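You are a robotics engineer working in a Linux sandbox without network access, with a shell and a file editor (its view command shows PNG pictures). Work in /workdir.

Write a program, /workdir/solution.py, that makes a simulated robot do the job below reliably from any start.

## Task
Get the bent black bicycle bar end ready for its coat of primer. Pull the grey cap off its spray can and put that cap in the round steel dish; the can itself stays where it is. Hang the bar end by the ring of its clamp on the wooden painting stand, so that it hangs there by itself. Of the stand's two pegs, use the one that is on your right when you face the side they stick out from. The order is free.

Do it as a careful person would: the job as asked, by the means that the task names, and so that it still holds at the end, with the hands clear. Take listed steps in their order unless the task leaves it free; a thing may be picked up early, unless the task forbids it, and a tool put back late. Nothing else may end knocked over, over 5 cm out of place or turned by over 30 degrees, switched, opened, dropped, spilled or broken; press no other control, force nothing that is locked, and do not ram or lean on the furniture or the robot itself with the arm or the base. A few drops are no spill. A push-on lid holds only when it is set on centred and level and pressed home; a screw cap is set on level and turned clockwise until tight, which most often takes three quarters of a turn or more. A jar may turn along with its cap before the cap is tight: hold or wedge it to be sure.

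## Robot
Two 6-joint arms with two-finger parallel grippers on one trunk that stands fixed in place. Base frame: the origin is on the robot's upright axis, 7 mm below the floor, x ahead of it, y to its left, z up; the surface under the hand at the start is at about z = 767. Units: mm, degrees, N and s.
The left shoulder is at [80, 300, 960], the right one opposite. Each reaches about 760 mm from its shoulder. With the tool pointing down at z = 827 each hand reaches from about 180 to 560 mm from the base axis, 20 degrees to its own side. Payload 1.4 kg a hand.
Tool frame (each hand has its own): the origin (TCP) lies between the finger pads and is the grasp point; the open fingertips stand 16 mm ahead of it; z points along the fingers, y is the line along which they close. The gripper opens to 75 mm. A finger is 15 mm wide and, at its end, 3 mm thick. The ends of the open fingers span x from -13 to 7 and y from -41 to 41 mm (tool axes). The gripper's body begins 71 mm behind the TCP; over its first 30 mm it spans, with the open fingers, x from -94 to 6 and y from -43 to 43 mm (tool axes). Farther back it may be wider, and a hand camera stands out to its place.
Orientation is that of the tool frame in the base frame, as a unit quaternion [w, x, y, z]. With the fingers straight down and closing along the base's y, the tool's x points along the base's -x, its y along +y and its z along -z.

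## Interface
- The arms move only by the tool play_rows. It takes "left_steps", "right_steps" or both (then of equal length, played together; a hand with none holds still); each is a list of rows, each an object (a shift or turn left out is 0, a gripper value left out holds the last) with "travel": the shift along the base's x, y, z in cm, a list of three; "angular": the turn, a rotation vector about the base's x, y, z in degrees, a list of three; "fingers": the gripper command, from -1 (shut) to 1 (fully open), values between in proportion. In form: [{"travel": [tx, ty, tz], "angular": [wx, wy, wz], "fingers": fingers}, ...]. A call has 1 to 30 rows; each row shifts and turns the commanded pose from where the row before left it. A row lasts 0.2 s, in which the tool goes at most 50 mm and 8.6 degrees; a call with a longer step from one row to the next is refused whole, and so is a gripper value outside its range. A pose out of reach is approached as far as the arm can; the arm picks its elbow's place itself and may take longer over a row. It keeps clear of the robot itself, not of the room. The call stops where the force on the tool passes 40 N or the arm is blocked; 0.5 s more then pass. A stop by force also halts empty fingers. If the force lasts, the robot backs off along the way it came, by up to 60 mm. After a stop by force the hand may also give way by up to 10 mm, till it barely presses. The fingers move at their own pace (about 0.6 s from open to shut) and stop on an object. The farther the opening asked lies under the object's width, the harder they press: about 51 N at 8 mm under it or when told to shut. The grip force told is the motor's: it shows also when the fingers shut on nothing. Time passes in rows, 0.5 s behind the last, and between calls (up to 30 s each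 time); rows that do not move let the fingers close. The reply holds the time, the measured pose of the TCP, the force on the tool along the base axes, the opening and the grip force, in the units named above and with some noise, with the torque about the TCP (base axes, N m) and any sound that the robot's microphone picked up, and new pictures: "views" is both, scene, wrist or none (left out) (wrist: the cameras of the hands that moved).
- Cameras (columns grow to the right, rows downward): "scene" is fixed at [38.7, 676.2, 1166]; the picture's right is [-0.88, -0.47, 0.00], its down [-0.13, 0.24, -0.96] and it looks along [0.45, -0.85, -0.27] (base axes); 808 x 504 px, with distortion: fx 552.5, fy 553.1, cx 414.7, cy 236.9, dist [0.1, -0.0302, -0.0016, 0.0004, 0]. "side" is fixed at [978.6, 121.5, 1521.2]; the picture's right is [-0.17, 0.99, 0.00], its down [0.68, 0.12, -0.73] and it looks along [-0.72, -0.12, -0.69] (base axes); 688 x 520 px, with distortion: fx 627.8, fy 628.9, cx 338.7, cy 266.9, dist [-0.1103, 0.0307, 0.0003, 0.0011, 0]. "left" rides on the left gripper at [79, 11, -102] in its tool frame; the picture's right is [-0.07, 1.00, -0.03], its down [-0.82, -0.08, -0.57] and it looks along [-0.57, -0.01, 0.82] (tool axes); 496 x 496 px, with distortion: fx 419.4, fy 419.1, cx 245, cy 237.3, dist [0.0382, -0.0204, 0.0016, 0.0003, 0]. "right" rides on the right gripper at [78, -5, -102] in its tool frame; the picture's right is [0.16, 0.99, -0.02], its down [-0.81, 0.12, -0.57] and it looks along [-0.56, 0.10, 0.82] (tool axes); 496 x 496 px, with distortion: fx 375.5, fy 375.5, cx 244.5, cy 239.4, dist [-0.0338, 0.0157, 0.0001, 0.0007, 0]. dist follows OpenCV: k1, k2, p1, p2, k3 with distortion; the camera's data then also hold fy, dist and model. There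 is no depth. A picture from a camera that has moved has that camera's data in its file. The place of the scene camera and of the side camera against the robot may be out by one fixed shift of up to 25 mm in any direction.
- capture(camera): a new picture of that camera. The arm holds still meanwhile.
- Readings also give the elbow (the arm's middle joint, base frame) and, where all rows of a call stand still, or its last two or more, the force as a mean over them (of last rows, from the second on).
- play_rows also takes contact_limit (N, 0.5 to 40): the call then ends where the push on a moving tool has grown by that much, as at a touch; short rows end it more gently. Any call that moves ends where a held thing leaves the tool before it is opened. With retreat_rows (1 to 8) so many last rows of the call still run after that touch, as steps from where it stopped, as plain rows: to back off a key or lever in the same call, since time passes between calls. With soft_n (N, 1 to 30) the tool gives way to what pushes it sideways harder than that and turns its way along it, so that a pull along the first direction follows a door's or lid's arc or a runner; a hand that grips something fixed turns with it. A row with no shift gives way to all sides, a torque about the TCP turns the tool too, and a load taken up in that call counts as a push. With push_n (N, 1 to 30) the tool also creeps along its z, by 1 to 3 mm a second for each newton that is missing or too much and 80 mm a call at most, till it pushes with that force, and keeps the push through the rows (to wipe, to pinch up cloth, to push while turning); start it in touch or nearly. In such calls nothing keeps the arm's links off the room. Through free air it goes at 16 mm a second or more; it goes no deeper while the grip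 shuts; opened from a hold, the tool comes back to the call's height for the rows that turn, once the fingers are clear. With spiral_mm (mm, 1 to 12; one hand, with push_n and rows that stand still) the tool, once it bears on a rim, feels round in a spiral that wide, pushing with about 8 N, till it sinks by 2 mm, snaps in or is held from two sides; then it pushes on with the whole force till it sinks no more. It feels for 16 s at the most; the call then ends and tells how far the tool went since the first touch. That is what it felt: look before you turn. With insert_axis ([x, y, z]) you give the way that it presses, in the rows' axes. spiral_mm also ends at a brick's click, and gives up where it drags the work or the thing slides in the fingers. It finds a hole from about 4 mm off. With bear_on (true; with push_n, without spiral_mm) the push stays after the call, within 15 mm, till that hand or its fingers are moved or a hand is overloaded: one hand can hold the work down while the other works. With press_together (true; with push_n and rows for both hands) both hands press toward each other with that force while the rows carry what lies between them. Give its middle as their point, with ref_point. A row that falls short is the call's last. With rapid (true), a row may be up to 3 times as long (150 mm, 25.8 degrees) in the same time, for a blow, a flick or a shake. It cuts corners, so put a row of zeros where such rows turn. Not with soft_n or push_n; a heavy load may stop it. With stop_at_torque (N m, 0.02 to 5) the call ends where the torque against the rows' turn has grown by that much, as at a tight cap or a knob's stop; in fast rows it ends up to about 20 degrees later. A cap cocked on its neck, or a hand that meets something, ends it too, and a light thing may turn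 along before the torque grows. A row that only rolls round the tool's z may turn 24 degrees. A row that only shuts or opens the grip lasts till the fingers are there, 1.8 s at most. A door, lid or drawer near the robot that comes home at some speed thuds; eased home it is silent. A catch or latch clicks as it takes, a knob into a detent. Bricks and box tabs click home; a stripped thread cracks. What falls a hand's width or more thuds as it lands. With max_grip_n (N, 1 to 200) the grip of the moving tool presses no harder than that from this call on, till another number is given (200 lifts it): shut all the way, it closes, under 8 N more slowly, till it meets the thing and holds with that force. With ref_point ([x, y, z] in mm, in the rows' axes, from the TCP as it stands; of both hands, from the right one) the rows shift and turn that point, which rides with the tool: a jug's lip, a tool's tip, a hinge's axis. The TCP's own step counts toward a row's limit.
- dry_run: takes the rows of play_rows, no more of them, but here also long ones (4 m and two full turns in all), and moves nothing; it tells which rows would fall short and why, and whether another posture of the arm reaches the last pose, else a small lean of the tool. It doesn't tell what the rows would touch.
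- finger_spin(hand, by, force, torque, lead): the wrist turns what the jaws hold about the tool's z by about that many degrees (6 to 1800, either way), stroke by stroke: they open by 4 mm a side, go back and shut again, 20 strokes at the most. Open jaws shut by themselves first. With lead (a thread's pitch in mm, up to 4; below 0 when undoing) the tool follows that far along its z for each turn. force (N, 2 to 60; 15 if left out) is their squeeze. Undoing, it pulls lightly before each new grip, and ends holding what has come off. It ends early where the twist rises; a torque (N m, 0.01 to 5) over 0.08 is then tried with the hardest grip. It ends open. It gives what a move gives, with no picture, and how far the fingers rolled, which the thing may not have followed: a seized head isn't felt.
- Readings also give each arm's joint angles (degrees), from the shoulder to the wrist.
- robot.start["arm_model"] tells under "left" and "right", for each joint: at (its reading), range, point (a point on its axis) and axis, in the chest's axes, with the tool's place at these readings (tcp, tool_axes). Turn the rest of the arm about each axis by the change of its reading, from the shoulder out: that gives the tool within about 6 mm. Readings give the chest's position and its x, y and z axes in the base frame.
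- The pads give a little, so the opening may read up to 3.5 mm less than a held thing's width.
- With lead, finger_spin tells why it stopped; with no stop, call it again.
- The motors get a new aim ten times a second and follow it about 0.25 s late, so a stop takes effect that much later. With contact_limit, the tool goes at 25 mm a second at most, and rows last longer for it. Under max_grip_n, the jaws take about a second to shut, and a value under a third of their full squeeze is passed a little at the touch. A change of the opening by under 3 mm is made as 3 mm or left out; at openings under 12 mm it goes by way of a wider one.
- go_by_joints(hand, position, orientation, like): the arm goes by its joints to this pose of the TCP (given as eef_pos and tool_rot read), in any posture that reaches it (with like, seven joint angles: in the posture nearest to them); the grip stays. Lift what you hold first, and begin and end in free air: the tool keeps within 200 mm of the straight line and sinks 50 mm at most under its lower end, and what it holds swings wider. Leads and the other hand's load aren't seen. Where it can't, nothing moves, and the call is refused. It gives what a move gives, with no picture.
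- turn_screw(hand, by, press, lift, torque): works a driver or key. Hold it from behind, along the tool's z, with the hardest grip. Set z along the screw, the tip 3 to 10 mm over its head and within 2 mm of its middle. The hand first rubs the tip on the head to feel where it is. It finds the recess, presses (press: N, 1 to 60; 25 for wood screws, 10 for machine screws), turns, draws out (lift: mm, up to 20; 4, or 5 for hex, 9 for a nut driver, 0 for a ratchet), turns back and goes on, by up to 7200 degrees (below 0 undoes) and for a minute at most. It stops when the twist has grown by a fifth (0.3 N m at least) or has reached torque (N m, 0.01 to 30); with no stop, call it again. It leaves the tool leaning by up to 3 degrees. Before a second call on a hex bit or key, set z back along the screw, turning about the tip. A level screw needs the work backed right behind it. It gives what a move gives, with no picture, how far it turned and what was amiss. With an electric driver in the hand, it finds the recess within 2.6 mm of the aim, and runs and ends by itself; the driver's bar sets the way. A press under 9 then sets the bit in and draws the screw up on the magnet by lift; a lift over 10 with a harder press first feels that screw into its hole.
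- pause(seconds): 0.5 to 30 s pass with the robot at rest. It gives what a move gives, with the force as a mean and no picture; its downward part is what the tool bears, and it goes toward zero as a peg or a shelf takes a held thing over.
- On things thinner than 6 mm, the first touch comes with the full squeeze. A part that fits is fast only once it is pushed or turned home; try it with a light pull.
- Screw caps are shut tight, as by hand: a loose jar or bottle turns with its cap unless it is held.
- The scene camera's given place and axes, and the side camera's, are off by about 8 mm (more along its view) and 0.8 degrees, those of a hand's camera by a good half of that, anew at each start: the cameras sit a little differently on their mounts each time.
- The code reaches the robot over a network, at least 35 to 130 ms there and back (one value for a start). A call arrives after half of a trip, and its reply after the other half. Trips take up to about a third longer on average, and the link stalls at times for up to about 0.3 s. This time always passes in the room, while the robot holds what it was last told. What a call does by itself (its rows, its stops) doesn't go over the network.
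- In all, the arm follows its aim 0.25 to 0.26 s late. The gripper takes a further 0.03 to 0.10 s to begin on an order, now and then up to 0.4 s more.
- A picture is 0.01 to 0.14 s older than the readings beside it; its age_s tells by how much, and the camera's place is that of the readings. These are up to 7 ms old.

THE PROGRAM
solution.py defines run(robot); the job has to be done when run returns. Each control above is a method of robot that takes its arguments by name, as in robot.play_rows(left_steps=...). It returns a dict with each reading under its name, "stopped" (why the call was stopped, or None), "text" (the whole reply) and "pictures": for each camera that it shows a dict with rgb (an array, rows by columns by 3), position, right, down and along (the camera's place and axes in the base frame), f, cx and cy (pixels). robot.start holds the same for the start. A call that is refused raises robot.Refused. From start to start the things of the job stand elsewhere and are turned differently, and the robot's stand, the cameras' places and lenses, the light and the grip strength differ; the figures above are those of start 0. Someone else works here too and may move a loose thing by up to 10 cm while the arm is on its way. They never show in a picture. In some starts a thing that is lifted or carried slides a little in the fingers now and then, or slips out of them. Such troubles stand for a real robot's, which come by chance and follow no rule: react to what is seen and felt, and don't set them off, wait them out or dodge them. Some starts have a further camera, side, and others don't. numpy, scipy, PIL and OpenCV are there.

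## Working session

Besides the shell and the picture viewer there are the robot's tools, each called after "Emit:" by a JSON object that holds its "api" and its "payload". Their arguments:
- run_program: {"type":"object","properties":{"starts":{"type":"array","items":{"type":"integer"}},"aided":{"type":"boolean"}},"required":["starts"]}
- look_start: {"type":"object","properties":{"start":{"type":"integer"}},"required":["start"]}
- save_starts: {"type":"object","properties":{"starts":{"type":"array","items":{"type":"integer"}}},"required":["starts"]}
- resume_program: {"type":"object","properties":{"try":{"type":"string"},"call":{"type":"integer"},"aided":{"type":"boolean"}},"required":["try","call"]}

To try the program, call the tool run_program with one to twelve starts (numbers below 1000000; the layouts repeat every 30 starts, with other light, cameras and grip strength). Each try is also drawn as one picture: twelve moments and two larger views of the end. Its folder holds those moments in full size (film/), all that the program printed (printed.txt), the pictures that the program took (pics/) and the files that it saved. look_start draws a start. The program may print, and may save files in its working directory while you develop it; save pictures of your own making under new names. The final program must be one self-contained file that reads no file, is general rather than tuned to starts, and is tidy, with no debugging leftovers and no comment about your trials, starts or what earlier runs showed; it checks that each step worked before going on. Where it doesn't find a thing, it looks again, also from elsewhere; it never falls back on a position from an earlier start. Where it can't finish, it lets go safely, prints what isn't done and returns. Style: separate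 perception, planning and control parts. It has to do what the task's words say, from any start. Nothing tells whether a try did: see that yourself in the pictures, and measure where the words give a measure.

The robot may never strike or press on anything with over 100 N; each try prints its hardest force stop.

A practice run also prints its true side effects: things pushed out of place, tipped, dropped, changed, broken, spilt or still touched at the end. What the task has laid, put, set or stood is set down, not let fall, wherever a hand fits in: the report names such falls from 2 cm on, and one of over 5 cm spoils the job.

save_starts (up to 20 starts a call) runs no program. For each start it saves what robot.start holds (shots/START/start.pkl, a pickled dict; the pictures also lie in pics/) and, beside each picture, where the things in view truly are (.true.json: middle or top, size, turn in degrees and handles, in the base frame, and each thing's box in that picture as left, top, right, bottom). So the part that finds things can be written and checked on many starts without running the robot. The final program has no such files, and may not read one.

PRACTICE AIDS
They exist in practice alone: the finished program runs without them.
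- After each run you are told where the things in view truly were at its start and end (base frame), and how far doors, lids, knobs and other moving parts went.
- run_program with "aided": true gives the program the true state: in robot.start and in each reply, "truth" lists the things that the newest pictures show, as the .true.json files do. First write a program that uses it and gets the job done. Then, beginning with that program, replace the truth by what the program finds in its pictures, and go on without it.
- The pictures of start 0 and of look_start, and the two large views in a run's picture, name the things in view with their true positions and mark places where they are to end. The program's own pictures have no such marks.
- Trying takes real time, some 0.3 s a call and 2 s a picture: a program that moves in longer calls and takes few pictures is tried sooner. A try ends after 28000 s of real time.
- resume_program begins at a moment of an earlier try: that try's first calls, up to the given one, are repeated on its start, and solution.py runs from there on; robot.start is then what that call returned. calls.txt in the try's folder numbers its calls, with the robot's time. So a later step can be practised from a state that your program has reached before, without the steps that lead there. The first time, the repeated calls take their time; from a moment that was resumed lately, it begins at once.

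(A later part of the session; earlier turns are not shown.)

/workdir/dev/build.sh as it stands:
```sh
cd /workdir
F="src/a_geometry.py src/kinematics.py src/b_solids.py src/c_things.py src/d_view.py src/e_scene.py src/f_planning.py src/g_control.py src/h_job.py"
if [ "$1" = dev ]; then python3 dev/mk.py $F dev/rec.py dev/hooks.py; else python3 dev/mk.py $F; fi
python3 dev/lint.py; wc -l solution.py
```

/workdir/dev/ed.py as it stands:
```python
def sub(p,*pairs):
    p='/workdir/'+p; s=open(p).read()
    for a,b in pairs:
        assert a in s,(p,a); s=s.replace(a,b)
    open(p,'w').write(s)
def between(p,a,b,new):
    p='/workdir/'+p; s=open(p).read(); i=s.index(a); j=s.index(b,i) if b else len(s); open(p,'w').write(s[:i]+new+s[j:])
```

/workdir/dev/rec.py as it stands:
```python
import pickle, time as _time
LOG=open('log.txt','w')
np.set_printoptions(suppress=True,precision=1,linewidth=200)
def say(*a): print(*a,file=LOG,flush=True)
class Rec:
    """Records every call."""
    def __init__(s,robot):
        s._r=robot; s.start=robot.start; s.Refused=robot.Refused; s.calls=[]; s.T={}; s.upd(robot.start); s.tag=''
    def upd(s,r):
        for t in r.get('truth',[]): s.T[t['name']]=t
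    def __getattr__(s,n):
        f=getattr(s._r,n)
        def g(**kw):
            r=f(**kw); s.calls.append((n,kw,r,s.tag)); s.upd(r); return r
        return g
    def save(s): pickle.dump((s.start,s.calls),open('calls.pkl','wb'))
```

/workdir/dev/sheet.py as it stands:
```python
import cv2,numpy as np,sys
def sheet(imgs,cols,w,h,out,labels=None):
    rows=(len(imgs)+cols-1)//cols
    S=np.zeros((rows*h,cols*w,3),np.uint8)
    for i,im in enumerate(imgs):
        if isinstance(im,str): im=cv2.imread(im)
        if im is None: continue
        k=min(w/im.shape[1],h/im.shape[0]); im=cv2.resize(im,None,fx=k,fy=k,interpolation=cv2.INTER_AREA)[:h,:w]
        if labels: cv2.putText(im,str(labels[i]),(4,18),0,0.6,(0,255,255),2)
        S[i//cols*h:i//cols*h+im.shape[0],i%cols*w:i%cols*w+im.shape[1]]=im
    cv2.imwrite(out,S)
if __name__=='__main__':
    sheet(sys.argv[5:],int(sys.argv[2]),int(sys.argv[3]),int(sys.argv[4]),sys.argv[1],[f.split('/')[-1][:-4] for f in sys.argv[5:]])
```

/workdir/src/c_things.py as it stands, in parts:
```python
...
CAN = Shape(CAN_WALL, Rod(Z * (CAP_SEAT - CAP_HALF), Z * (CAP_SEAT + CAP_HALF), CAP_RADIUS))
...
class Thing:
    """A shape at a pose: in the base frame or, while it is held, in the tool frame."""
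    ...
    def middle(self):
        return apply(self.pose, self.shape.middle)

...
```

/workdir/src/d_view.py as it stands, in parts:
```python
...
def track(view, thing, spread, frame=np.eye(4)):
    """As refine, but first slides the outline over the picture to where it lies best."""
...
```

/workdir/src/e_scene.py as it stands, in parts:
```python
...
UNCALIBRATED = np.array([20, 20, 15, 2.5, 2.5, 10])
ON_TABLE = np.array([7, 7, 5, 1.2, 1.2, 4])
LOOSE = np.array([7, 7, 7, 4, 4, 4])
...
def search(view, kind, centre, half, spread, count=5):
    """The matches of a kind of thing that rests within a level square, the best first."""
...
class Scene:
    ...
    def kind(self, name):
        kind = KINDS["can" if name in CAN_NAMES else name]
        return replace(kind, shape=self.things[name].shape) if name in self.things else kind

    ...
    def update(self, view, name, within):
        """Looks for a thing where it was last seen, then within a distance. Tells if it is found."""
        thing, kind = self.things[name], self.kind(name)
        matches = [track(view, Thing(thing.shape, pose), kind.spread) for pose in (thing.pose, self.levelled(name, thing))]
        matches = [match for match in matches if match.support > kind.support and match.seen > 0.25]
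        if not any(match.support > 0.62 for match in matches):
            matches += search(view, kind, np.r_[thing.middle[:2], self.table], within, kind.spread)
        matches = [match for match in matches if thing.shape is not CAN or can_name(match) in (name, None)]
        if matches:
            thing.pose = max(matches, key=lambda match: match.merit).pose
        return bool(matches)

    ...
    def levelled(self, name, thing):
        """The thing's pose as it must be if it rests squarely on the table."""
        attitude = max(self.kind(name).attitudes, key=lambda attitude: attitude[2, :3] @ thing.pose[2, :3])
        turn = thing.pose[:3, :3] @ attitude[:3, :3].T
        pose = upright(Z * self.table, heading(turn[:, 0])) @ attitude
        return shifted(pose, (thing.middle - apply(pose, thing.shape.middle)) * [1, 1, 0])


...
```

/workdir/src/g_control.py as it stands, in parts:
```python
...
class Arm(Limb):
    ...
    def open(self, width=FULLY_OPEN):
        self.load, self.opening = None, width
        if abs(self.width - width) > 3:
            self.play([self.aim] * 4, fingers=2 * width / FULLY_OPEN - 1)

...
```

```bash
cd /workdir && sed -n '/CAL/,$p' runs/015_start19/log.txt | cut -c1-200; echo; grep -E "PLAN|REL|truth|HEARD|pull|SETB" runs/015_start4/log.txt | cut -c1-180 | tail -12
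```

```text
CAL table 760.2 [ 0.2 -0.3 -0.1  2.7  1.2 -2.2 10.5 -3.1 -3.6] [ 0.4 -0.4 -0.1 -1.5  1.5 -1.4 -7.5  2.1 -1.5] 
   grey 452,206 stan 570,415 bar  302,501 dish 369,59
#46 see l grey can True 0.83/1.00 [451.3 206.  760.9] d [-0.7 -0.1  0.7] tilt 0.2 v19
PLAN cap holder right [(7, 90.0), (-74, 24.9)]
   settle r 2 [-0.2 -0.8 -1.7]
#52 see r grey can True 0.81/0.69 [454.2 206.2 764.8] d [ 4.2 -1.2  3.9] tilt 0.7 v20
   move r [0.3 0.8 6.4]
   settle r 2 [0.8 0.2 0.9]
#55 see r grey can True 0.76/0.68 [455.5 205.7 764.2] d [ 1.2 -0.3 -0.5] tilt 0.6 v21
   settle r 4 [ 0.  -0.5 -0.3]
   move r [-0.6  0.7  1.8]
#61 CLOSE r 65.4 [456.4 205.8 897. ]
   settle l 1 [0.3 0.9 1.4]
#64 see l grey can True 0.70/0.65 [450.7 206.  761.8] d [-5.   0.5 -2.4] tilt 0.4 v22
   settle l 4 [0.1 1.6 1.1]
#69 see l grey can True 0.66/0.70 [451.  206.8 761.9] d [0.4 2.3 0.1] tilt 0.4 v23
   settle l 6 [ 1.   0.5 -0.9]
   move l [-0.7 -0.4  2.1]
#77 CLOSE l 63.2 [452.2 208.2 948.1]
   pull 2.0 [452.2 208.2 948.1] [456.5 205.7 896.9]
   pull 3.5 [452.5 209.  948.5] [456.6 206.1 896.6]
   pull 5.0 [452.2 208.1 948.5] [456.6 206.  896.2]
#80 HEARD pop [-0.3, -0.4, -1.7]
   move r [-1.5 -1.6 -7.7]
   slow route 6
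#87 load 0.79/0.63 [-1.8 -0.2  0.5] [-0.3  0.3  0.1] v24
#89 load 0.81/0.63 [ 0.  -0.   0.3] [-0.1 -1.   0. ] v25
#89 see l dish True 0.84/0.56 [370.3  55.2 765.2] d [ 1.6 -3.7  4.9] tilt 1.0 v26
#91 load 0.83/0.63 [ 0. -0.  0.] [-0.   0.1  0. ] v27
#91 see l dish True 0.85/0.65 [371.1  55.8 764.7] d [ 0.7  1.  -0.5] tilt 1.3 v28
#93 load 0.80/0.64 [-0. -0.  0.] [-0.1 -0.   0. ] v29
   settle l 2 [-0.7  0.8 -1.8]
   move l [ 0.7 -0.8  5.1]
#101 see l cap True 0.89/0.58 [372.1  57.2 799.1] d [-0.6  1.5 -2.5] tilt 0.5 v30
#103 see l dish True 0.85/1.00 [370.8  56.6 762.2] d [ 0.2  0.6 -2.5] tilt 1.4 v31
#105 see r stand True 0.76/0.53 [574.4 418.3 767.5] d [3.1 0.7 7.3] tilt 0.8 v32
#108 see l bar end True 0.74/1.00 [303.1 508.4 773.3] d [ 0.4  8.5 -7. ] tilt 5.8 v33
PLAN bar left [48.  0.  4.] lean,tilt [-16.  -11.5] via None
   settle l 4 [0.4 0.1 2.7]
#114 see l bar end True 0.69/0.86 [305.4 501.3 775.6] d [ 2.2 -7.4  8. ] tilt 1.7 v34
   settle l 4 [-0.1 -0.1  0.2]
#120 see l bar end True 0.75/0.80 [300.4 500.7 781.6] d [-5.3 -0.   7.1] tilt 0.6 v35
   settle l 1 [0.4 0.3 0.8]
   move l [-2.9 -1.5  1.7]
#123 CLOSE l 21.1 [256.6 472.  786.2]
#125 load 0.77/0.40 [ 0.9 -2.2  0.4] [-0.9 -2.   0.4] v36
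PLAN 20 20 8 32 [array([359.2, -39.9,  -2.8]), array([252.8, 111.8, -52.3])]
#127 load 0.80/0.40 [-0.  0.  0.] [-0.3 -0.3 -0.2] v37
   settle l 2 [ 0.6 -0.1  0.9]
#134 load 0.80/0.40 [-0.1  0.2  0. ] [-0.3  0.2 -0.2] v38
#134 REL 2 ring [ -3.  -41.9   6.8] dload [-1.9  0.5  1. ] [-1.3 -0.8 -1. ] dpeg [-0.3 -0.6 -5.2] v39 0.76/0.40 0.74/0.12 v40 0.69/0.25 0.77/0.34 v41 0.63/0.54 0.80/0.31
    truth-est bolt-dowel [-1.4  0.7 -0.8]
   settle l 1 [ 0.1  0.1 -1.3]
   settle l 1 [-0.  -0.1 -1.1]
#140 load 0.79/0.39 [ 0.6  0.1 -0.4] [-0.1  0.4  0.1] v42
#140 REL 2 ring [  0.5 -20.7  -0.8] dload [-0.8  0.2  0.7] [-0.6 -0.  -0.4] dpeg [ 0.9  0.3 -0.3] v43 0.79/0.40 0.73/0.13 v44 0.58/0.45 0.80/0.31 v45 0.70/0.26 0.80/0.32
    truth-est bolt-dowel [-2.7 -0.3 -1.4]
   settle l 1 [-0.7 -0.4  0.7]
   move l [ 0.5  0.4 -0.1]
   move l [-0.3 -0.2 -0.3]
   move l [-0.4 -0.6 -0.6]
#148 load 0.84/0.38 [ 0.7  0.2 -0.7] [0.1 0.5 0.1] v46
#148 REL 2 ring [-0.2 33.6 -1. ] dload [-0.  -0.1 -0. ] [ 0.4 -0.5  0.1] dpeg [-2.6 -0.9  0.4] v47 0.81/0.39 0.68/0.26 v48 0.48/0.18 0.80/0.13 v49 0.54/0.40 0.79/0.23
    truth-est bolt-dowel [-1.4 -1.4 -1.1]
   move l [ 0.8 -0.3  1.6]
#156 see r bar end True 0.82/0.97 [ 537.6  353.6 1015.9] d [ 9.9 -3.3  5.1] tilt 89.9 v50
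END #157 53

   pull 11.0 [481.8 -42.5 942.3] [479.4 -42.2 882.3]
   pull 12.5 [481.6 -41.5 943.2] [478.9 -42.4 881.5]
   pull 14.0 [482.  -42.  943.2] [478.5 -42.3 880.8]
#54 HEARD pop [1.4, 1.1, -1.8]
PLAN bar left [74.   0.   4.5] lean,tilt [-16.   0.] via None
PLAN 40 40 8 32 [array([189.4, 289.8,  17.9]), array([350.4,  66.8,   2.2])]
#106 REL 2 ring [  2.6 -38.2   0.6] dload [-0.9 -0.1  0.1] [-0.8 -0.8 -0. ] dpeg [2.3 4.5 2.1] v29 0.81/0.42 0.66/0.27 v30 0.79/0.91 0.83/0.19 v31 0.74/0.87 0.81/0.38
    truth-est bolt-dowel [-3.3  0.9 -1.8]
#117 REL 2 ring [ -1.4 -20.4  -1.4] dload [-0.5 -0.2  0.1] [ 0.6 -0.4  0.1] dpeg [-1.4 -0.7  0.3] v33 0.81/0.41 0.66/0.24 v34 0.73/0.77 0.81/0.38 v35 0.85/0.75 0.81/0.19
    truth-est bolt-dowel [-2.2  0.1 -1.7]
#125 REL 2 ring [-2.  31.6  0.2] dload [-0.5  0.  -0.2] [-0.6 -0.5 -0.1] dpeg [-1.4 -1.1 -0.2] v37 0.79/0.41 0.70/0.19 v38 0.82/0.38 0.82/0.19 v39 0.67/0.60 0.83/0.32
    truth-est bolt-dowel [-1.6 -0.3 -1.8]
```

```bash
cd /workdir/dev && python3 - <<'EOF'
from ed import *
between('src/e_scene.py','        matches = [track(view, Thing(thing.shape, pose)','        matches = [match for match in matches if thing.shape is not CAN','''        resting = track(view, Thing(thing.shape, self.levelled(name, thing)), ON_TABLE)
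        as_last = track(view, thing, kind.spread)
        match = resting if resting.merit > as_last.merit - 0.04 else as_last
        matches = [match] if match.support > kind.support and match.seen > 0.25 else []
        if not matches or match.support < 0.62:
            matches += search(view, kind, np.r_[thing.middle[:2], self.table], within, kind.spread)
''')
sub('src/e_scene.py',('ON_TABLE = np.array([7, 7, 5, 1.2, 1.2, 4])','ON_TABLE = np.array([7, 7, 3, 1, 1, 4])'))
EOF
cat > sm.py <<'EOF'
import sys,re,glob,numpy as np
ds=sys.argv[1:] or [sorted(glob.glob('/workdir/runs/*'))[-1].split('/')[-1][:3]]
nums=lambda s:np.array(re.findall(r'-?\d+\.?\d*',s),float)
for d in [x for p in ds for x in sorted(glob.glob('/workdir/runs/%s*'%p))]:
    out=[d.split('start')[-1]]; pull=0
    for l in open(d+'/log.txt'):
        l=re.sub(r'\s+',' ',l).strip().replace('[ ','['); br=re.findall(r'\[([^\]]*)\]',l)
        if l.startswith('pull'): pull=l.split()[1]
        elif 'HEARD' in l: out.append(l.split()[0]+' '+l.split(' [')[0].split('HEARD ')[1]+('@%s'%pull if 'pop' in l else ''))
        elif 'SETBACK' in l or 'Error' in l: out.append('\n   '+l)
        elif l.startswith('PLAN cap'): out.append('hold '+l.split()[3][0])
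        elif l.startswith('PLAN bar'): out.append('bar %s x%d %s%s'%(l.split()[2][0],nums(br[0])[0],nums(br[1]).round().astype(int),' via %s'%nums(br[2])[:2].astype(int) if len(br)>2 else ''))
        elif l.startswith('PLAN'): out.append('H '+' '.join(l.split()[1:5]))
        elif ' see ' in l:
            sup=float(re.search(r'(\d\.\d\d)/',l).group(1))
            if 'False' in l or np.abs(nums(br[1])).max()>14 or sup<.58: out.append('\n   '+l)
        elif ' load ' in l:
            sup=float(re.search(r'(\d\.\d\d)/',l).group(1))
            if sup<.55 or np.abs(nums(br[0])).max()>5 or np.abs(nums(br[1])).max()>5: out.append('\n   '+l)
        elif ' REL ' in l: out.append('R%s%s'%(l.split()[2],nums(br[0]).round().astype(int)))
        elif l.startswith('settle') and np.abs(nums(br[0])).max()>3.5: out.append(l)
        elif l.startswith('move') and np.abs(nums(br[0])).max()>11: out.append(l)
        elif l.startswith(('END','WARN')): out.append(l)
    print(re.sub(r'\[ +','[',' | '.join(out)).replace('| \n','\n'))
EOF
sh build.sh dev; python3 sm.py 015
```

```text
1940 solution.py
19 | hold r | #80 pop@5.0 | bar l x48 [-16 -12] | H 20 20 8 32 | R2[-3 -42   7] | R2[0 -21  -1] | R2[0 34 -1] | END #157 53
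4 | hold l | #54 pop@14.0 | bar l x74 [-16   0] | H 40 40 8 32 | R2[3 -38   1] | R2[-1 -20  -1] | R2[-2 32  0] 
   #133 see r bar end True 0.83/0.95 [642.4 -65.8 1001.4] d [8.4 -26.3 -4.6] tilt 86.7 v40 | END #134 42
```

Emit:
{"api": "run_program", "payload": {"starts": [121,122,123,125,126,127,128,129]}}

```text
start 121: the program ran to its end; ended at 376 s after 187 calls; force stops 0; side effects: none; picture: runs/016_start121/film.png
truly, at the start (base frame, mm): grey primer spray can middle [461.0, -39.0, 840.0], turned -65.0 degrees; grey primer can cap middle [461.0, -39.0, 931.0], turned -65.0 degrees; steel parts dish middle [586.0, -158.0, 774.0], turned -36.0 degrees; right bar end middle [386.0, 188.0, 766.0], turned -135.0 degrees; right dowel top [698.0, 54.0, 1012.0], turned -116.0 degrees; gloss blue spray can middle [345.0, 335.0, 840.0], turned -50.0 degrees; gloss blue can cap middle [345.0, 335.0, 931.0], turned -50.0 degrees; pinch bolt middle [470.0, 232.0, 773.0], turned -135.0 degrees; gloss red spray can middle [254.0, 415.0, 840.0], turned -105.0 degrees; gloss red can cap middle [254.0, 415.0, 931.0], turned -105.0 degrees; blue rag middle [568.0, 377.0, 753.0], its own corners [[462.0, 371.0, 753.0], [573.0, 272.0, 753.0], [672.0, 383.0, 753.0], [562.0, 482.0, 753.0]], 100% lying open; painting stand middle [729.0, 117.0, 897.0], turned -116.0 degrees; polishing mop middle [754.0, -124.0, 775.0], turned -15.0 degrees; bar of polishing compound middle [804.0, -393.0, 765.0], turned -41.0 degrees; hex key middle [772.0, -478.0, 755.0], turned -46.0 degrees
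truly, at the end (base frame, mm): grey primer spray can middle [461.0, -39.0, 840.0], turned -65.0 degrees; grey primer can cap middle [597.0, -158.0, 790.0], turned -120.0 degrees; steel parts dish middle [586.0, -158.0, 774.0], turned -36.0 degrees; right bar end middle [684.0, 64.0, 932.0], turned 106.0 degrees; right dowel top [698.0, 54.0, 1012.0], turned -116.0 degrees; gloss red can cap middle [254.0, 415.0, 931.0], turned -105.0 degrees; gloss blue can cap middle [345.0, 335.0, 931.0], turned -50.0 degrees; gloss red spray can middle [254.0, 415.0, 840.0], turned -105.0 degrees; gloss blue spray can middle [345.0, 335.0, 840.0], turned -50.0 degrees; grey primer spray nozzle middle [461.0, -39.0, 937.0], slid to -0.0 (shut 0.0, open 3.0); blue rag middle [568.0, 377.0, 753.0], its own corners [[462.0, 371.0, 753.0], [573.0, 272.0, 753.0], [672.0, 383.0, 753.0], [562.0, 482.0, 753.0]], 100% lying open
truly, parts that move: grey primer spray nozzle slides from 0 (shut) to 3 (open) mm: -0 at the start, -0 to -0 on the way, -0 at the end
Setback in putting the grey cap in the dish: something holds the left hand back.
The job is done.

start 122: the program ran to its end; ended at 420 s after 201 calls; force stops 0; side effects: none; picture: runs/016_start122/film.png
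truly, at the start (base frame, mm): grey primer spray can middle [489.0, -18.0, 839.0], turned -6.0 degrees; grey primer can cap middle [489.0, -18.0, 931.0], turned -6.0 degrees; steel parts dish middle [379.0, -242.0, 772.0], turned -54.0 degrees; right bar end middle [498.0, 202.0, 766.0], turned 176.0 degrees; right dowel top [647.0, -101.0, 1012.0], turned -159.0 degrees; polishing mop middle [508.0, -318.0, 775.0], turned -46.0 degrees; gloss blue spray can middle [583.0, 343.0, 839.0], turned -124.0 degrees; gloss blue can cap middle [583.0, 343.0, 931.0], turned -124.0 degrees; bar of polishing compound middle [361.0, -487.0, 764.0], turned -92.0 degrees; pinch bolt middle [586.0, 168.0, 773.0], turned 176.0 degrees; hex key middle [292.0, -487.0, 754.0], turned -96.0 degrees; gloss red spray can middle [596.0, 468.0, 839.0], turned -125.0 degrees; gloss red can cap middle [596.0, 468.0, 931.0], turned -125.0 degrees; sanding block middle [407.0, -620.0, 767.0], turned -58.0 degrees; painting stand middle [712.0, -76.0, 897.0], turned -159.0 degrees; blue rag middle [780.0, 207.0, 753.0], its own corners [[704.0, 281.0, 753.0], [706.0, 132.0, 753.0], [855.0, 134.0, 753.0], [854.0, 282.0, 753.0]], 100% lying open
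truly, at the end (base frame, mm): grey primer spray can middle [490.0, -18.0, 839.0], turned -6.0 degrees; grey primer can cap middle [382.0, -241.0, 788.0], turned -30.0 degrees; steel parts dish middle [379.0, -242.0, 772.0], turned -54.0 degrees; right bar end middle [645.0, -89.0, 932.0], turned 66.0 degrees; right dowel top [647.0, -101.0, 1012.0], turned -159.0 degrees; gloss blue can cap middle [583.0, 343.0, 931.0], turned -124.0 degrees; bar of polishing compound middle [361.0, -487.0, 764.0], turned -92.0 degrees; hex key middle [292.0, -487.0, 754.0], turned -96.0 degrees; gloss red can cap middle [596.0, 468.0, 931.0], turned -125.0 degrees; gloss blue spray can middle [583.0, 343.0, 839.0], turned -124.0 degrees; polishing mop middle [508.0, -318.0, 775.0], turned -46.0 degrees; gloss red spray can middle [596.0, 468.0, 839.0], turned -125.0 degrees; sanding block middle [407.0, -620.0, 767.0], turned -58.0 degrees; grey primer spray nozzle middle [490.0, -18.0, 937.0], slid to -0.0 (shut 0.0, open 3.0); pinch bolt middle [651.0, -119.0, 1021.0], turned 66.0 degrees
truly, parts that move: table vice screw turns from -634 (shut) to 2336 (open) degrees: 0 at the start, 0 to 0 on the way, 0 at the end; grey primer spray nozzle slides from 0 (shut) to 3 (open) mm: -0 at the start, -0 to -0 on the way, -0 at the end; table vice jaw slides from -7 (shut) to 26 (open) mm: 0 at the start, 0 to 0 on the way, 0 at the end; drill chuck turns from 0 (shut) to 360 (open) degrees: 0 at the start, 0 to 0 on the way, 0 at the end; filter door turns from 0 (shut) to 110 (open) degrees: 0 at the start, 0 to 0 on the way, 0 at the end
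The job is done.

start 123: the program ran to its end; ended at 375 s after 183 calls; force stops 0; side effects: none; picture: runs/016_start123/film.png
truly, at the start (base frame, mm): grey primer spray can middle [361.0, 70.0, 846.0], turned -7.0 degrees; grey primer can cap middle [361.0, 70.0, 937.0], turned -7.0 degrees; steel parts dish middle [462.0, -73.0, 778.0], turned -90.0 degrees; right bar end middle [536.0, 245.0, 773.0], turned 178.0 degrees; right dowel top [666.0, -78.0, 1019.0], turned -161.0 degrees; bar of polishing compound middle [383.0, -446.0, 771.0], turned -93.0 degrees; hex key middle [310.0, -470.0, 761.0], turned -116.0 degrees; gloss blue spray can middle [629.0, 358.0, 846.0], turned -38.0 degrees; gloss blue can cap middle [629.0, 358.0, 937.0], turned -38.0 degrees; pinch bolt middle [624.0, 213.0, 779.0], turned 178.0 degrees; polishing mop middle [642.0, -305.0, 781.0], turned -152.0 degrees; gloss red spray can middle [639.0, 475.0, 846.0], turned -132.0 degrees; gloss red can cap middle [639.0, 475.0, 937.0], turned -132.0 degrees; sanding block middle [388.0, -598.0, 773.0], turned -97.0 degrees; painting stand middle [732.0, -56.0, 903.0], turned -161.0 degrees; blue rag middle [814.0, 221.0, 759.0], its own corners [[740.0, 297.0, 759.0], [738.0, 148.0, 759.0], [887.0, 146.0, 759.0], [889.0, 294.0, 759.0]], 100% lying open
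truly, at the end (base frame, mm): grey primer spray can middle [360.0, 70.0, 846.0], turned -6.0 degrees; grey primer can cap middle [467.0, -74.0, 794.0], turned -73.0 degrees; steel parts dish middle [462.0, -73.0, 778.0], turned -90.0 degrees; right bar end middle [729.0, 7.0, 791.0], turned -159.0 degrees; right dowel top [666.0, -78.0, 1019.0], turned -161.0 degrees; bar of polishing compound middle [383.0, -446.0, 771.0], turned -93.0 degrees; hex key middle [310.0, -470.0, 761.0], turned -116.0 degrees; grey primer spray nozzle middle [360.0, 70.0, 943.0], slid to -0.0 (shut 0.0, open 3.0); gloss blue can cap middle [629.0, 358.0, 937.0], turned -38.0 degrees; sanding block middle [388.0, -598.0, 773.0], turned -97.0 degrees; gloss red can cap middle [639.0, 475.0, 937.0], turned -132.0 degrees; gloss blue spray can middle [629.0, 358.0, 846.0], turned -38.0 degrees; gloss red spray can middle [639.0, 475.0, 846.0], turned -132.0 degrees
truly, parts that move: table vice screw turns from -634 (shut) to 2336 (open) degrees: 0 at the start, 0 to 0 on the way, 0 at the end; grey primer spray nozzle slides from 0 (shut) to 3 (open) mm: -0 at the start, -0 to -0 on the way, -0 at the end; drill table slides from 0 (shut) to 200 (open) mm: -0 at the start, -0 to -0 on the way, -0 at the end
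Setback in hanging the bar end on the right peg: the bar end does not hang on the peg.
Setback in hanging the bar end on the right peg: no grip on the bar end lets it reach the peg.
Setback in hanging the bar end on the right peg: no grip on the bar end lets it reach the peg.
Setback in hanging the bar end on the right peg: no grip on the bar end lets it reach the peg.
Setback in hanging the bar end on the right peg: no grip on the bar end lets it reach the peg.
Setback in hanging the bar end on the right peg: no grip on the bar end lets it reach the peg.
Not done: hanging the bar end on the right peg.

start 125: the program ran to its end; ended at 239 s after 112 calls; force stops 0; side effects: none; picture: runs/016_start125/film.png
truly, at the start (base frame, mm): grey primer spray can middle [444.0, 136.0, 840.0], turned -24.0 degrees; grey primer can cap middle [444.0, 136.0, 932.0], turned -24.0 degrees; steel parts dish middle [313.0, -183.0, 775.0], turned 127.0 degrees; right bar end middle [451.0, 271.0, 767.0], turned -174.0 degrees; right dowel top [611.0, -2.0, 1013.0], turned -154.0 degrees; bar of polishing compound middle [408.0, -418.0, 765.0], turned -89.0 degrees; hex key middle [337.0, -380.0, 755.0], turned -134.0 degrees; gloss blue spray can middle [520.0, 414.0, 840.0], turned -78.0 degrees; gloss blue can cap middle [520.0, 414.0, 932.0], turned -78.0 degrees; pinch bolt middle [543.0, 253.0, 774.0], turned -174.0 degrees; polishing mop middle [613.0, -217.0, 776.0], turned -138.0 degrees; gloss red spray can middle [525.0, 541.0, 840.0], turned -84.0 degrees; gloss red can cap middle [525.0, 541.0, 932.0], turned -84.0 degrees; sanding block middle [360.0, -595.0, 768.0], turned -75.0 degrees; blue rag middle [722.0, 311.0, 754.0],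 its own corners [[637.0, 376.0, 754.0], [657.0, 228.0, 754.0], [805.0, 248.0, 754.0], [786.0, 394.0, 754.0]], 100% lying open; painting stand middle [674.0, 29.0, 898.0], turned -154.0 degrees
truly, at the end (base frame, mm): grey primer spray can middle [444.0, 136.0, 840.0], turned -24.0 degrees; grey primer can cap middle [444.0, 136.0, 932.0], turned -24.0 degrees; steel parts dish middle [313.0, -183.0, 775.0], turned 127.0 degrees; right bar end middle [614.0, -1.0, 932.0], turned 67.0 degrees; right dowel top [611.0, -2.0, 1013.0], turned -154.0 degrees; gloss blue can cap middle [520.0, 414.0, 932.0], turned -78.0 degrees; hex key middle [337.0, -380.0, 755.0], turned -134.0 degrees; gloss red can cap middle [525.0, 541.0, 932.0], turned -84.0 degrees; bar of polishing compound middle [408.0, -418.0, 765.0], turned -89.0 degrees; gloss blue spray can middle [520.0, 414.0, 840.0], turned -78.0 degrees; gloss red spray can middle [525.0, 541.0, 840.0], turned -84.0 degrees; sanding block middle [360.0, -595.0, 768.0], turned -75.0 degrees
truly, parts that move: table vice screw turns from -634 (shut) to 2336 (open) degrees: 0 at the start, 0 to 0 on the way, 0 at the end; drill table slides from 0 (shut) to 200 (open) mm: -0 at the start, -0 to -0 on the way, -0 at the end; table vice jaw slides from -7 (shut) to 26 (open) mm: 0 at the start, 0 to 0 on the way, 0 at the end
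Setback in putting the grey cap in the dish: the hands cannot both get at the grey can.
Setback in putting the grey cap in the dish: the hands cannot both get at the grey can.
Setback in putting the grey cap in the dish: the hands cannot both get at the grey can.
Setback in putting the grey cap in the dish: the hands cannot both get at the grey can.
Setback in putting the grey cap in the dish: the hands cannot both get at the grey can.
Setback in putting the grey cap in the dish: the hands cannot both get at the grey can.
Not done: putting the grey cap in the dish.

start 126: the program ran to its end; ended at 334 s after 171 calls; force stops 0; side effects: none; picture: runs/016_start126/film.png
truly, at the start (base frame, mm): grey primer spray can middle [459.0, -89.0, 838.0], turned 139.0 degrees; grey primer can cap middle [459.0, -89.0, 929.0], turned 139.0 degrees; steel parts dish middle [409.0, -343.0, 772.0], turned -47.0 degrees; right bar end middle [481.0, 180.0, 764.0], turned -178.0 degrees; right dowel top [647.0, -105.0, 1010.0], turned -159.0 degrees; gloss blue can cap middle [539.0, 327.0, 929.0], turned -144.0 degrees; gloss blue spray can middle [539.0, 327.0, 838.0], turned -144.0 degrees; gloss red can cap middle [537.0, 439.0, 929.0], turned -77.0 degrees; gloss red spray can middle [537.0, 439.0, 838.0], turned -77.0 degrees; polishing mop middle [568.0, -344.0, 773.0], turned -58.0 degrees; pinch bolt middle [571.0, 155.0, 771.0], turned -178.0 degrees; bar of polishing compound middle [445.0, -524.0, 763.0], turned -81.0 degrees; hex key middle [375.0, -572.0, 753.0], turned 95.0 degrees; painting stand middle [712.0, -80.0, 895.0], turned -159.0 degrees; blue rag middle [752.0, 221.0, 751.0], its own corners [[666.0, 283.0, 751.0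], [689.0, 136.0, 751.0], [837.0, 159.0, 751.0], [814.0, 305.0, 751.0]], 100% lying open; sanding block middle [427.0, -706.0, 765.0], turned -114.0 degrees
truly, at the end (base frame, mm): grey primer spray can middle [459.0, -89.0, 838.0], turned 139.0 degrees; grey primer can cap middle [410.0, -343.0, 787.0], turned 103.0 degrees; steel parts dish middle [409.0, -343.0, 772.0], turned -47.0 degrees; right bar end middle [657.0, -127.0, 929.0], turned 93.0 degrees; right dowel top [659.0, -134.0, 1010.0], turned -150.0 degrees; gloss blue can cap middle [539.0, 327.0, 929.0], turned -144.0 degrees; gloss red can cap middle [537.0, 439.0, 929.0], turned -77.0 degrees; gloss blue spray can middle [539.0, 327.0, 838.0], turned -144.0 degrees; gloss red spray can middle [537.0, 439.0, 838.0], turned -77.0 degrees; grey primer spray nozzle middle [459.0, -89.0, 935.0], slid to -0.0 (shut 0.0, open 3.0); hex key middle [375.0, -572.0, 753.0], turned 95.0 degrees; bar of polishing compound middle [445.0, -524.0, 763.0], turned -81.0 degrees; polishing mop middle [568.0, -344.0, 773.0], turned -58.0 degrees; pinch bolt middle [668.0, -155.0, 1019.0], turned 93.0 degrees
truly, parts that move: grey primer spray nozzle slides from 0 (shut) to 3 (open) mm: -0 at the start, -0 to -0 on the way, -0 at the end; table vice screw turns from -634 (shut) to 2336 (open) degrees: 0 at the start, 0 to 0 on the way, 0 at the end
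The job is done.

start 127: the program ran to its end; ended at 342 s after 167 calls; force stops 0; side effects: none; picture: runs/016_start127/film.png
truly, at the start (base frame, mm): grey primer spray can middle [498.0, -28.0, 838.0], turned 160.0 degrees; grey primer can cap middle [498.0, -28.0, 930.0], turned 160.0 degrees; steel parts dish middle [419.0, -165.0, 773.0], turned -80.0 degrees; right bar end middle [542.0, 223.0, 765.0], turned 177.0 degrees; right dowel top [665.0, -81.0, 1011.0], turned -164.0 degrees; hex key middle [363.0, -448.0, 753.0], turned -112.0 degrees; bar of polishing compound middle [436.0, -494.0, 763.0], turned -94.0 degrees; gloss blue spray can middle [620.0, 346.0, 838.0], turned -107.0 degrees; gloss blue can cap middle [620.0, 346.0, 930.0], turned -107.0 degrees; polishing mop middle [625.0, -366.0, 774.0], turned -130.0 degrees; gloss red spray can middle [602.0, 474.0, 838.0], turned -67.0 degrees; gloss red can cap middle [602.0, 474.0, 930.0], turned -67.0 degrees; pinch bolt middle [630.0, 190.0, 772.0], turned 177.0 degrees; sanding block middle [489.0, -643.0, 766.0], turned -62.0 degrees; painting stand middle [732.0, -62.0, 896.0], turned -164.0 degrees; blue rag middle [805.0, 227.0, 752.0], its own corners [[725.0, 297.0, 752.0], [736.0, 148.0, 752.0], [884.0, 159.0, 752.0], [874.0, 306.0, 752.0]], 100% lying open
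truly, at the end (base frame, mm): grey primer spray can middle [498.0, -28.0, 838.0], turned 161.0 degrees; grey primer can cap middle [420.0, -166.0, 788.0], turned 148.0 degrees; steel parts dish middle [419.0, -165.0, 773.0], turned -80.0 degrees; right bar end middle [666.0, -84.0, 930.0], turned 84.0 degrees; right dowel top [665.0, -81.0, 1011.0], turned -164.0 degrees; hex key middle [363.0, -448.0, 753.0], turned -112.0 degrees; bar of polishing compound middle [436.0, -494.0, 763.0], turned -94.0 degrees; gloss red can cap middle [602.0, 474.0, 930.0], turned -67.0 degrees; gloss blue can cap middle [620.0, 346.0, 930.0], turned -107.0 degrees; gloss red spray can middle [602.0, 474.0, 838.0], turned -67.0 degrees; gloss blue spray can middle [620.0, 346.0, 838.0], turned -107.0 degrees; grey primer spray nozzle middle [498.0, -28.0, 936.0], slid to -0.0 (shut 0.0, open 3.0)
truly, parts that move: grey primer spray nozzle slides from 0 (shut) to 3 (open) mm: -0 at the start, -0 to -0 on the way, -0 at the end
The job is done.

start 128: the program ran to its end; ended at 319 s after 161 calls; force stops 0; side effects: none; picture: runs/016_start128/film.png
truly, at the start (base frame, mm): grey primer spray can middle [398.0, 203.0, 857.0], turned -171.0 degrees; grey primer can cap middle [398.0, 203.0, 949.0], turned -171.0 degrees; steel parts dish middle [451.0, -131.0, 791.0], turned -172.0 degrees; right bar end middle [486.0, 324.0, 784.0], turned 177.0 degrees; right dowel top [646.0, 35.0, 1030.0], turned -153.0 degrees; pinch bolt middle [574.0, 291.0, 791.0], turned 177.0 degrees; bar of polishing compound middle [445.0, -392.0, 782.0], turned -88.0 degrees; hex key middle [348.0, -363.0, 772.0], turned -68.0 degrees; gloss blue spray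 can middle [550.0, 468.0, 857.0], turned -49.0 degrees; gloss blue can cap middle [550.0, 468.0, 949.0], turned -49.0 degrees; polishing mop middle [588.0, -276.0, 793.0], turned -128.0 degrees; sanding block middle [498.0, -531.0, 785.0], turned -60.0 degrees; blue rag middle [753.0, 348.0, 771.0], its own corners [[667.0, 411.0, 771.0], [690.0, 263.0, 771.0], [837.0, 286.0, 771.0], [816.0, 432.0, 771.0]], 100% lying open; gloss red spray can middle [551.0, 585.0, 857.0], turned -121.0 degrees; gloss red can cap middle [551.0, 585.0, 949.0], turned -121.0 degrees; painting stand middle [708.0, 68.0, 915.0], turned -153.0 degrees
truly, at the end (base frame, mm): grey primer spray can middle [398.0, 203.0, 857.0], turned -170.0 degrees; grey primer can cap middle [434.0, 466.0, 793.0], turned -116.0 degrees; steel parts dish middle [451.0, -131.0, 791.0], turned -172.0 degrees; right bar end middle [637.0, 56.0, 950.0], turned 90.0 degrees; right dowel top [646.0, 35.0, 1030.0], turned -153.0 degrees; grey primer spray nozzle middle [398.0, 203.0, 955.0], slid to -0.0 (shut 0.0, open 3.0); hex key middle [348.0, -363.0, 772.0], turned -68.0 degrees; gloss blue can cap middle [550.0, 468.0, 949.0], turned -49.0 degrees; bar of polishing compound middle [445.0, -392.0, 782.0], turned -88.0 degrees; gloss blue spray can middle [550.0, 468.0, 857.0], turned -49.0 degrees; gloss red can cap middle [551.0, 585.0, 949.0], turned -121.0 degrees; sanding block middle [498.0, -531.0, 785.0], turned -60.0 degrees; gloss red spray can middle [551.0, 585.0, 857.0], turned -121.0 degrees; polishing mop middle [588.0, -276.0, 793.0], turned -128.0 degrees
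truly, parts that move: grey primer spray nozzle slides from 0 (shut) to 3 (open) mm: -0 at the start, -0 to -0 on the way, -0 at the end; table vice screw turns from -634 (shut) to 2336 (open) degrees: 0 at the start, 0 to 0 on the way, 0 at the end
Setback in putting the grey cap in the dish: the dish is out of reach.
Setback in putting the grey cap in the dish: the dish is out of reach.
Setback in putting the grey cap in the dish: the dish is out of reach.
Setback in putting the grey cap in the dish: the dish is out of reach.
Setback in putting the grey cap in the dish: the dish is out of reach.
Setback in putting the grey cap in the dish: the dish is out of reach.
Setback in hanging the bar end on the right peg: the left hand lost what it held.
Not done: putting the grey cap in the dish.

start 129: the program ran to its end; ended at 425 s after 215 calls; force stops 0; side effects: none; picture: runs/016_start129/film.png
truly, at the start (base frame, mm): grey primer spray can middle [470.0, 148.0, 849.0], turned 165.0 degrees; grey primer can cap middle [470.0, 148.0, 941.0], turned 165.0 degrees; steel parts dish middle [419.0, -203.0, 783.0], turned -154.0 degrees; right bar end middle [529.0, 244.0, 776.0], turned -176.0 degrees; right dowel top [695.0, -40.0, 1022.0], turned -159.0 degrees; bar of polishing compound middle [507.0, -456.0, 774.0], turned -82.0 degrees; hex key middle [396.0, -471.0, 764.0], turned -112.0 degrees; gloss blue spray can middle [604.0, 398.0, 849.0], turned -143.0 degrees; gloss blue can cap middle [604.0, 398.0, 941.0], turned -143.0 degrees; pinch bolt middle [621.0, 223.0, 783.0], turned -176.0 degrees; gloss red spray can middle [575.0, 509.0, 849.0], turned -49.0 degrees; polishing mop middle [693.0, -259.0, 785.0], turned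 -63.0 degrees; sanding block middle [522.0, -648.0, 777.0], turned -52.0 degrees; blue rag middle [796.0, 285.0, 763.0], its own corners [[710.0, 347.0, 763.0], [735.0, 199.0, 763.0], [882.0, 224.0, 763.0], [858.0, 370.0, 763.0]], 100% lying open
truly, at the end (base frame, mm): grey primer spray can middle [471.0, 147.0, 849.0], turned 165.0 degrees; grey primer can cap middle [421.0, -215.0, 798.0], turned 131.0 degrees; steel parts dish middle [419.0, -203.0, 783.0], turned -154.0 degrees; right bar end middle [694.0, -34.0, 941.0], turned 87.0 degrees; right dowel top [695.0, -40.0, 1022.0], turned -159.0 degrees; grey primer spray nozzle middle [471.0, 147.0, 947.0], slid to -0.0 (shut 0.0, open 3.0); hex key middle [396.0, -471.0, 764.0], turned -112.0 degrees; gloss blue can cap middle [604.0, 398.0, 941.0], turned -143.0 degrees; bar of polishing compound middle [507.0, -456.0, 774.0], turned -82.0 degrees; gloss blue spray can middle [604.0, 398.0, 849.0], turned -143.0 degrees
truly, parts that move: grey primer spray nozzle slides from 0 (shut) to 3 (open) mm: -0 at the start, -0 to -0 on the way, -0 at the end; table vice screw turns from -634 (shut) to 2336 (open) degrees: 0 at the start, 0 to 0 on the way, 0 at the end; table vice jaw slides from -7 (shut) to 26 (open) mm: 0 at the start, 0 to 0 on the way, 0 at the end
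Setback in hanging the bar end on the right peg: the left hand lost what it held.
Setback in hanging the bar end on the right peg: no grip on the bar end lets it reach the peg.
The job is done.
```

```bash
cd /workdir/dev; python3 sm.py
```

```text
121 | hold l 
   #59 SETBACK something holds the left hand back | hold l | #103 pop@14.0 
   #110 load 0.82/0.64 [0.9 -0.1 -0. ] [0.7 6.8 -0.5] v27 | move r [-0.1 -0. 14.1] | bar r x74 [0 28] | H 30 20 8 45 | R2[-6 -40  -1] | R2[0 -20   0] | R2[-1 45  1] 
   #186 see l bar end True 0.77/0.96 [713.7 46.9 998.8] d [15.5 -0.9 -2.8] tilt 88.9 v53 | END #187 57
122 | hold l | #83 pop@12.5 
   #107 see r stand False 0.24/0.71 [811.2 -466.8 750.8] d [0. 0. 0.] tilt 0.0 v32 
   #109 see r stand False 0.22/0.73 [811.2 -466.8 750.8] d [0. 0. 0.] tilt 0.0 v33 
   #112 see l stand False 0.12/0.96 [811.2 -466.8 750.8] d [0. 0. 0.] tilt 0.0 v34 
   #115 see r stand False 0.18/0.60 [811.2 -466.8 750.8] d [0. 0. 0.] tilt 0.0 v35 
   #117 see r stand True 0.71/0.92 [712.9 -79.6 747.5] d [-103.5 363.3 -3.3] tilt 0.2 v36 | bar l x140 [0 14] via [444 113] | bar r x140 [16 13] | move r [-3.6 -3.5 -13.4] | H 80 30 0 45 | R2[-2 -41  -5] | R2[-1 -20   1] | settle r 6 [-2.1 -0.7 -5. ] | R2[0 46  1] | END #201 65
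123 | hold l | #62 pop@14.0 | bar l x140 [-16  13] 
   #109 load 0.09/0.51 [0. 0. 0.] [0. 0. 0.] v26 | H 20 10 0 45 
   #111 load 0.12/0.51 [0. 0. 0.] [0. 0. 0.] v27 
   #122 load 0.09/0.51 [0. 0. 0.] [0. 0. 0.] v28 | R1[-11 -23  -7] 
   #136 load 0.09/0.68 [0. 0. 0.] [0. 0. 0.] v32 | R1[0 -10  -2] 
   #147 load 0.08/0.61 [0. 0. 0.] [0. 0. 0.] v36 | R1[1 34  1] | #150 thud 
   #156 see r bar end True 0.64/0.46 [823.7 13.7 778. ] d [87.1 75.1 -168.4] tilt 3.9 v40 
   #156 SETBACK the bar end does not hang on the peg 
   #162 see l bar end True 0.66/0.57 [852. -25.9 777.7] d [32.7 -53.5 -2. ] tilt 7.9 v42 
   #162 SETBACK no grip on the bar end lets it reach the peg 
   #167 SETBACK no grip on the bar end lets it reach the peg 
   #172 SETBACK no grip on the bar end lets it reach the peg 
   #177 see l bar end True 0.67/0.48 [867.9 -37.5 773.1] d [19.2 -10.4 -1.8] tilt 0.4 v48 
   #177 SETBACK no grip on the bar end lets it reach the peg 
   #182 SETBACK no grip on the bar end lets it reach the peg | END #183 64
125 
   #44 SETBACK the hands cannot both get at the grey can 
   #46 SETBACK the hands cannot both get at the grey can 
   #48 SETBACK the hands cannot both get at the grey can 
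   #50 SETBACK the hands cannot both get at the grey can 
   #52 SETBACK the hands cannot both get at the grey can 
   #54 SETBACK the hands cannot both get at the grey can | bar l x140 [0 28] | H 70 30 0 60 | R2[-2 -39  -4] | R2[0 -20   1] | R2[1 60  0] | END #112 45
126 | hold l | #49 pop@11.0 | bar l x140 [0 14] via [407  77] | bar r x74 [0 28] | H 60 20 0 60 | R2[-2 -44  -2] | R2[0 -22   1] | R2[0 63  1] 
   #170 see l bar end True 0.62/0.81 [658.7 -146. 997.9] d [4.4 -23.4 -0.8] tilt 89.9 v45 | END #171 40
127 | hold l | #52 pop@11.0 | bar l x140 [0 14] via [454 114] | bar r x140 [16 13] | H 80 40 0 60 | settle r 6 [-0.9 0.9 -5.7] | R2[-3 -41  -8] | R2[0 -21  -1] | R2[1 61  0] | END #167 45
128 | hold r | #56 pop@11.0 
   #65 see l dish False 0.00/0.00 [452.4 -130.8 767.9] d [0. 0. 0.] tilt 0.0 v17 
   #70 SETBACK the dish is out of reach 
   #71 SETBACK the dish is out of reach 
   #72 SETBACK the dish is out of reach 
   #73 SETBACK the dish is out of reach 
   #74 SETBACK the dish is out of reach 
   #75 SETBACK the dish is out of reach | bar l x74 [-16  13] 
   #106 SETBACK the left hand lost what it held 
   #113 see l bar end True 0.63/0.79 [529.1 251.8 792.8] d [-8.6 -17.5 -65.8] tilt 10.6 v30 | bar l x48 [-16  13] | H 10 10 0 45 | R2[-3 -40   2] | R2[-3 -20   1] | R2[-1 44 -1] | END #161 37
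129 | hold r | #67 pop@14.0 | bar l x48 [-16  13] | H 10 10 8 45 
   #117 SETBACK the left hand lost what it held 
   #124 see l bar end True 0.68/0.55 [780.4 170.7 779. ] d [62.9 -55.2 -191.1] tilt 2.6 v29 
   #124 SETBACK no grip on the bar end lets it reach the peg 
   #129 see l bar end True 0.74/1.00 [783.3 171.5 776.7] d [6.3 17.7 -3. ] tilt 2.6 v31 | bar l x140 [-16 -12] via [487 322] | move l [-5.3 1.7 -14.3] | move l [8.8 -0.7 14.7] | bar l x140 [0 28] | H 50 10 0 60 | R2[-5 -40  -2] | R2[0 -19   0] | R2[-3 60  2] | END #215 50
```

```bash
cd /workdir
sed -n '/PLAN bar/,/#111/p' runs/016_start123/log.txt | cut -c1-150; echo; grep -E "stan|REL|PLAN|CAL" runs/016_start126/log.txt | tail -9 | cut -c1-150; tail -7 runs/016_start126/log.txt | cut -c1-120;  python3 dev/sheet.py dev/s1.jpg 4 370 370 runs/016_start123/v{25,26,30,31}*.jpg runs/016_start126/v{40,43,44,45}*.jpg
```

```text
PLAN bar left [140.  -41.2   7.9] lean,tilt [-16.   13.4] via None
   settle l 1 [ 0.3 -1.2  0.6]
#91 see l bar end True 0.75/0.64 [604.2 217.4 774.1] d [-0.8  4.   4.1] tilt 1.3 v24
   settle l 6 [-0.7  0.6 -1.2]
#99 see l bar end True 0.73/0.52 [604.3 217.5 774.7] d [0.1 0.1 0.4] tilt 1.1 v25
   settle l 6 [-2.1 -0.3 -2.8]
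   move l [ 1.5 -0.2  3.9]
#107 CLOSE l 20.8 [468.3 262.1 784.4]
#109 load 0.09/0.51 [0. 0. 0.] [0. 0. 0.] v26
PLAN 20 10 0 45 [array([174.8, 207.8, -48.6]), array([329.3,  11.1, 142.9])]
#111 load 0.12/0.51 [0. 0. 0.] [0. 0. 0.] v27

   blue 539,328 red  537,440 bar  550,155 grey 459,-88 stan 711,-80 dish 407,-343
PLAN cap holder left [(-44, 90.0), (29, 25.2)]
#74 see r stand True 0.75/0.76 [716.5 -77.8 748.4] d [ 5.1  2.8 -0.5] tilt 0.2 v22
PLAN bar left [140.  -41.2   5.8] lean,tilt [ 0. 14.] via [407.   77.2 760.3]
PLAN bar right [74.  0.  4.] lean,tilt [ 0. 28.] via None
PLAN 60 20 0 60 [array([ 107.5, -270.2,  -81.7]), array([ -30.4, -243.5,  -69.4])]
#139 REL 2 ring [ -1.6 -44.   -1.9] dload [-0.9 -0.2  0.7] [ 0.9  0.  -0.5] dpeg [ 0.  -2.9  2.9] v34 0.79/0.46 0.72/0.32 v35 0.74/0.89 0.66/0.21 v36 
#149 REL 2 ring [ -0.4 -22.3   1.2] dload [-0.6 -0.   0.5] [ 0.2 -0.1 -0.1] dpeg [-0.1 -2.2 -0.4] v38 0.80/0.46 0.76/0.33 v39 0.75/0.74 0.71/0.14 v40 
#157 REL 2 ring [-0.3 62.7  0.7] dload [-1.9 -1.1 -0.7] [ 1.2 -0.8 -0.1] dpeg [-3.   0.4  0.4] v42 0.65/0.46 0.73/0.26 v43 0.66/0.84 0.68/0.31 v44 0.6
   move r [ 1.2 -0.9  3.4]
   move r [-1.4 -1.1 -0.4]
#157 load 0.83/0.46 [ 0.8  0.3 -0.8] [-0.2  0.2 -0.1] v41
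#157 REL 2 ring [-0.3 62.7  0.7] dload [-1.9 -1.1 -0.7] [ 1.2 -0.8 -0.1] dpeg [-3.   0.4  0.4] v42 0.65/0.46 0.73/0.26 v
   move r [-0.3  1.1 -0.3]
#170 see l bar end True 0.62/0.81 [ 658.7 -146.   997.9] d [  4.4 -23.4  -0.8] tilt 89.9 v45
END #171 40
```

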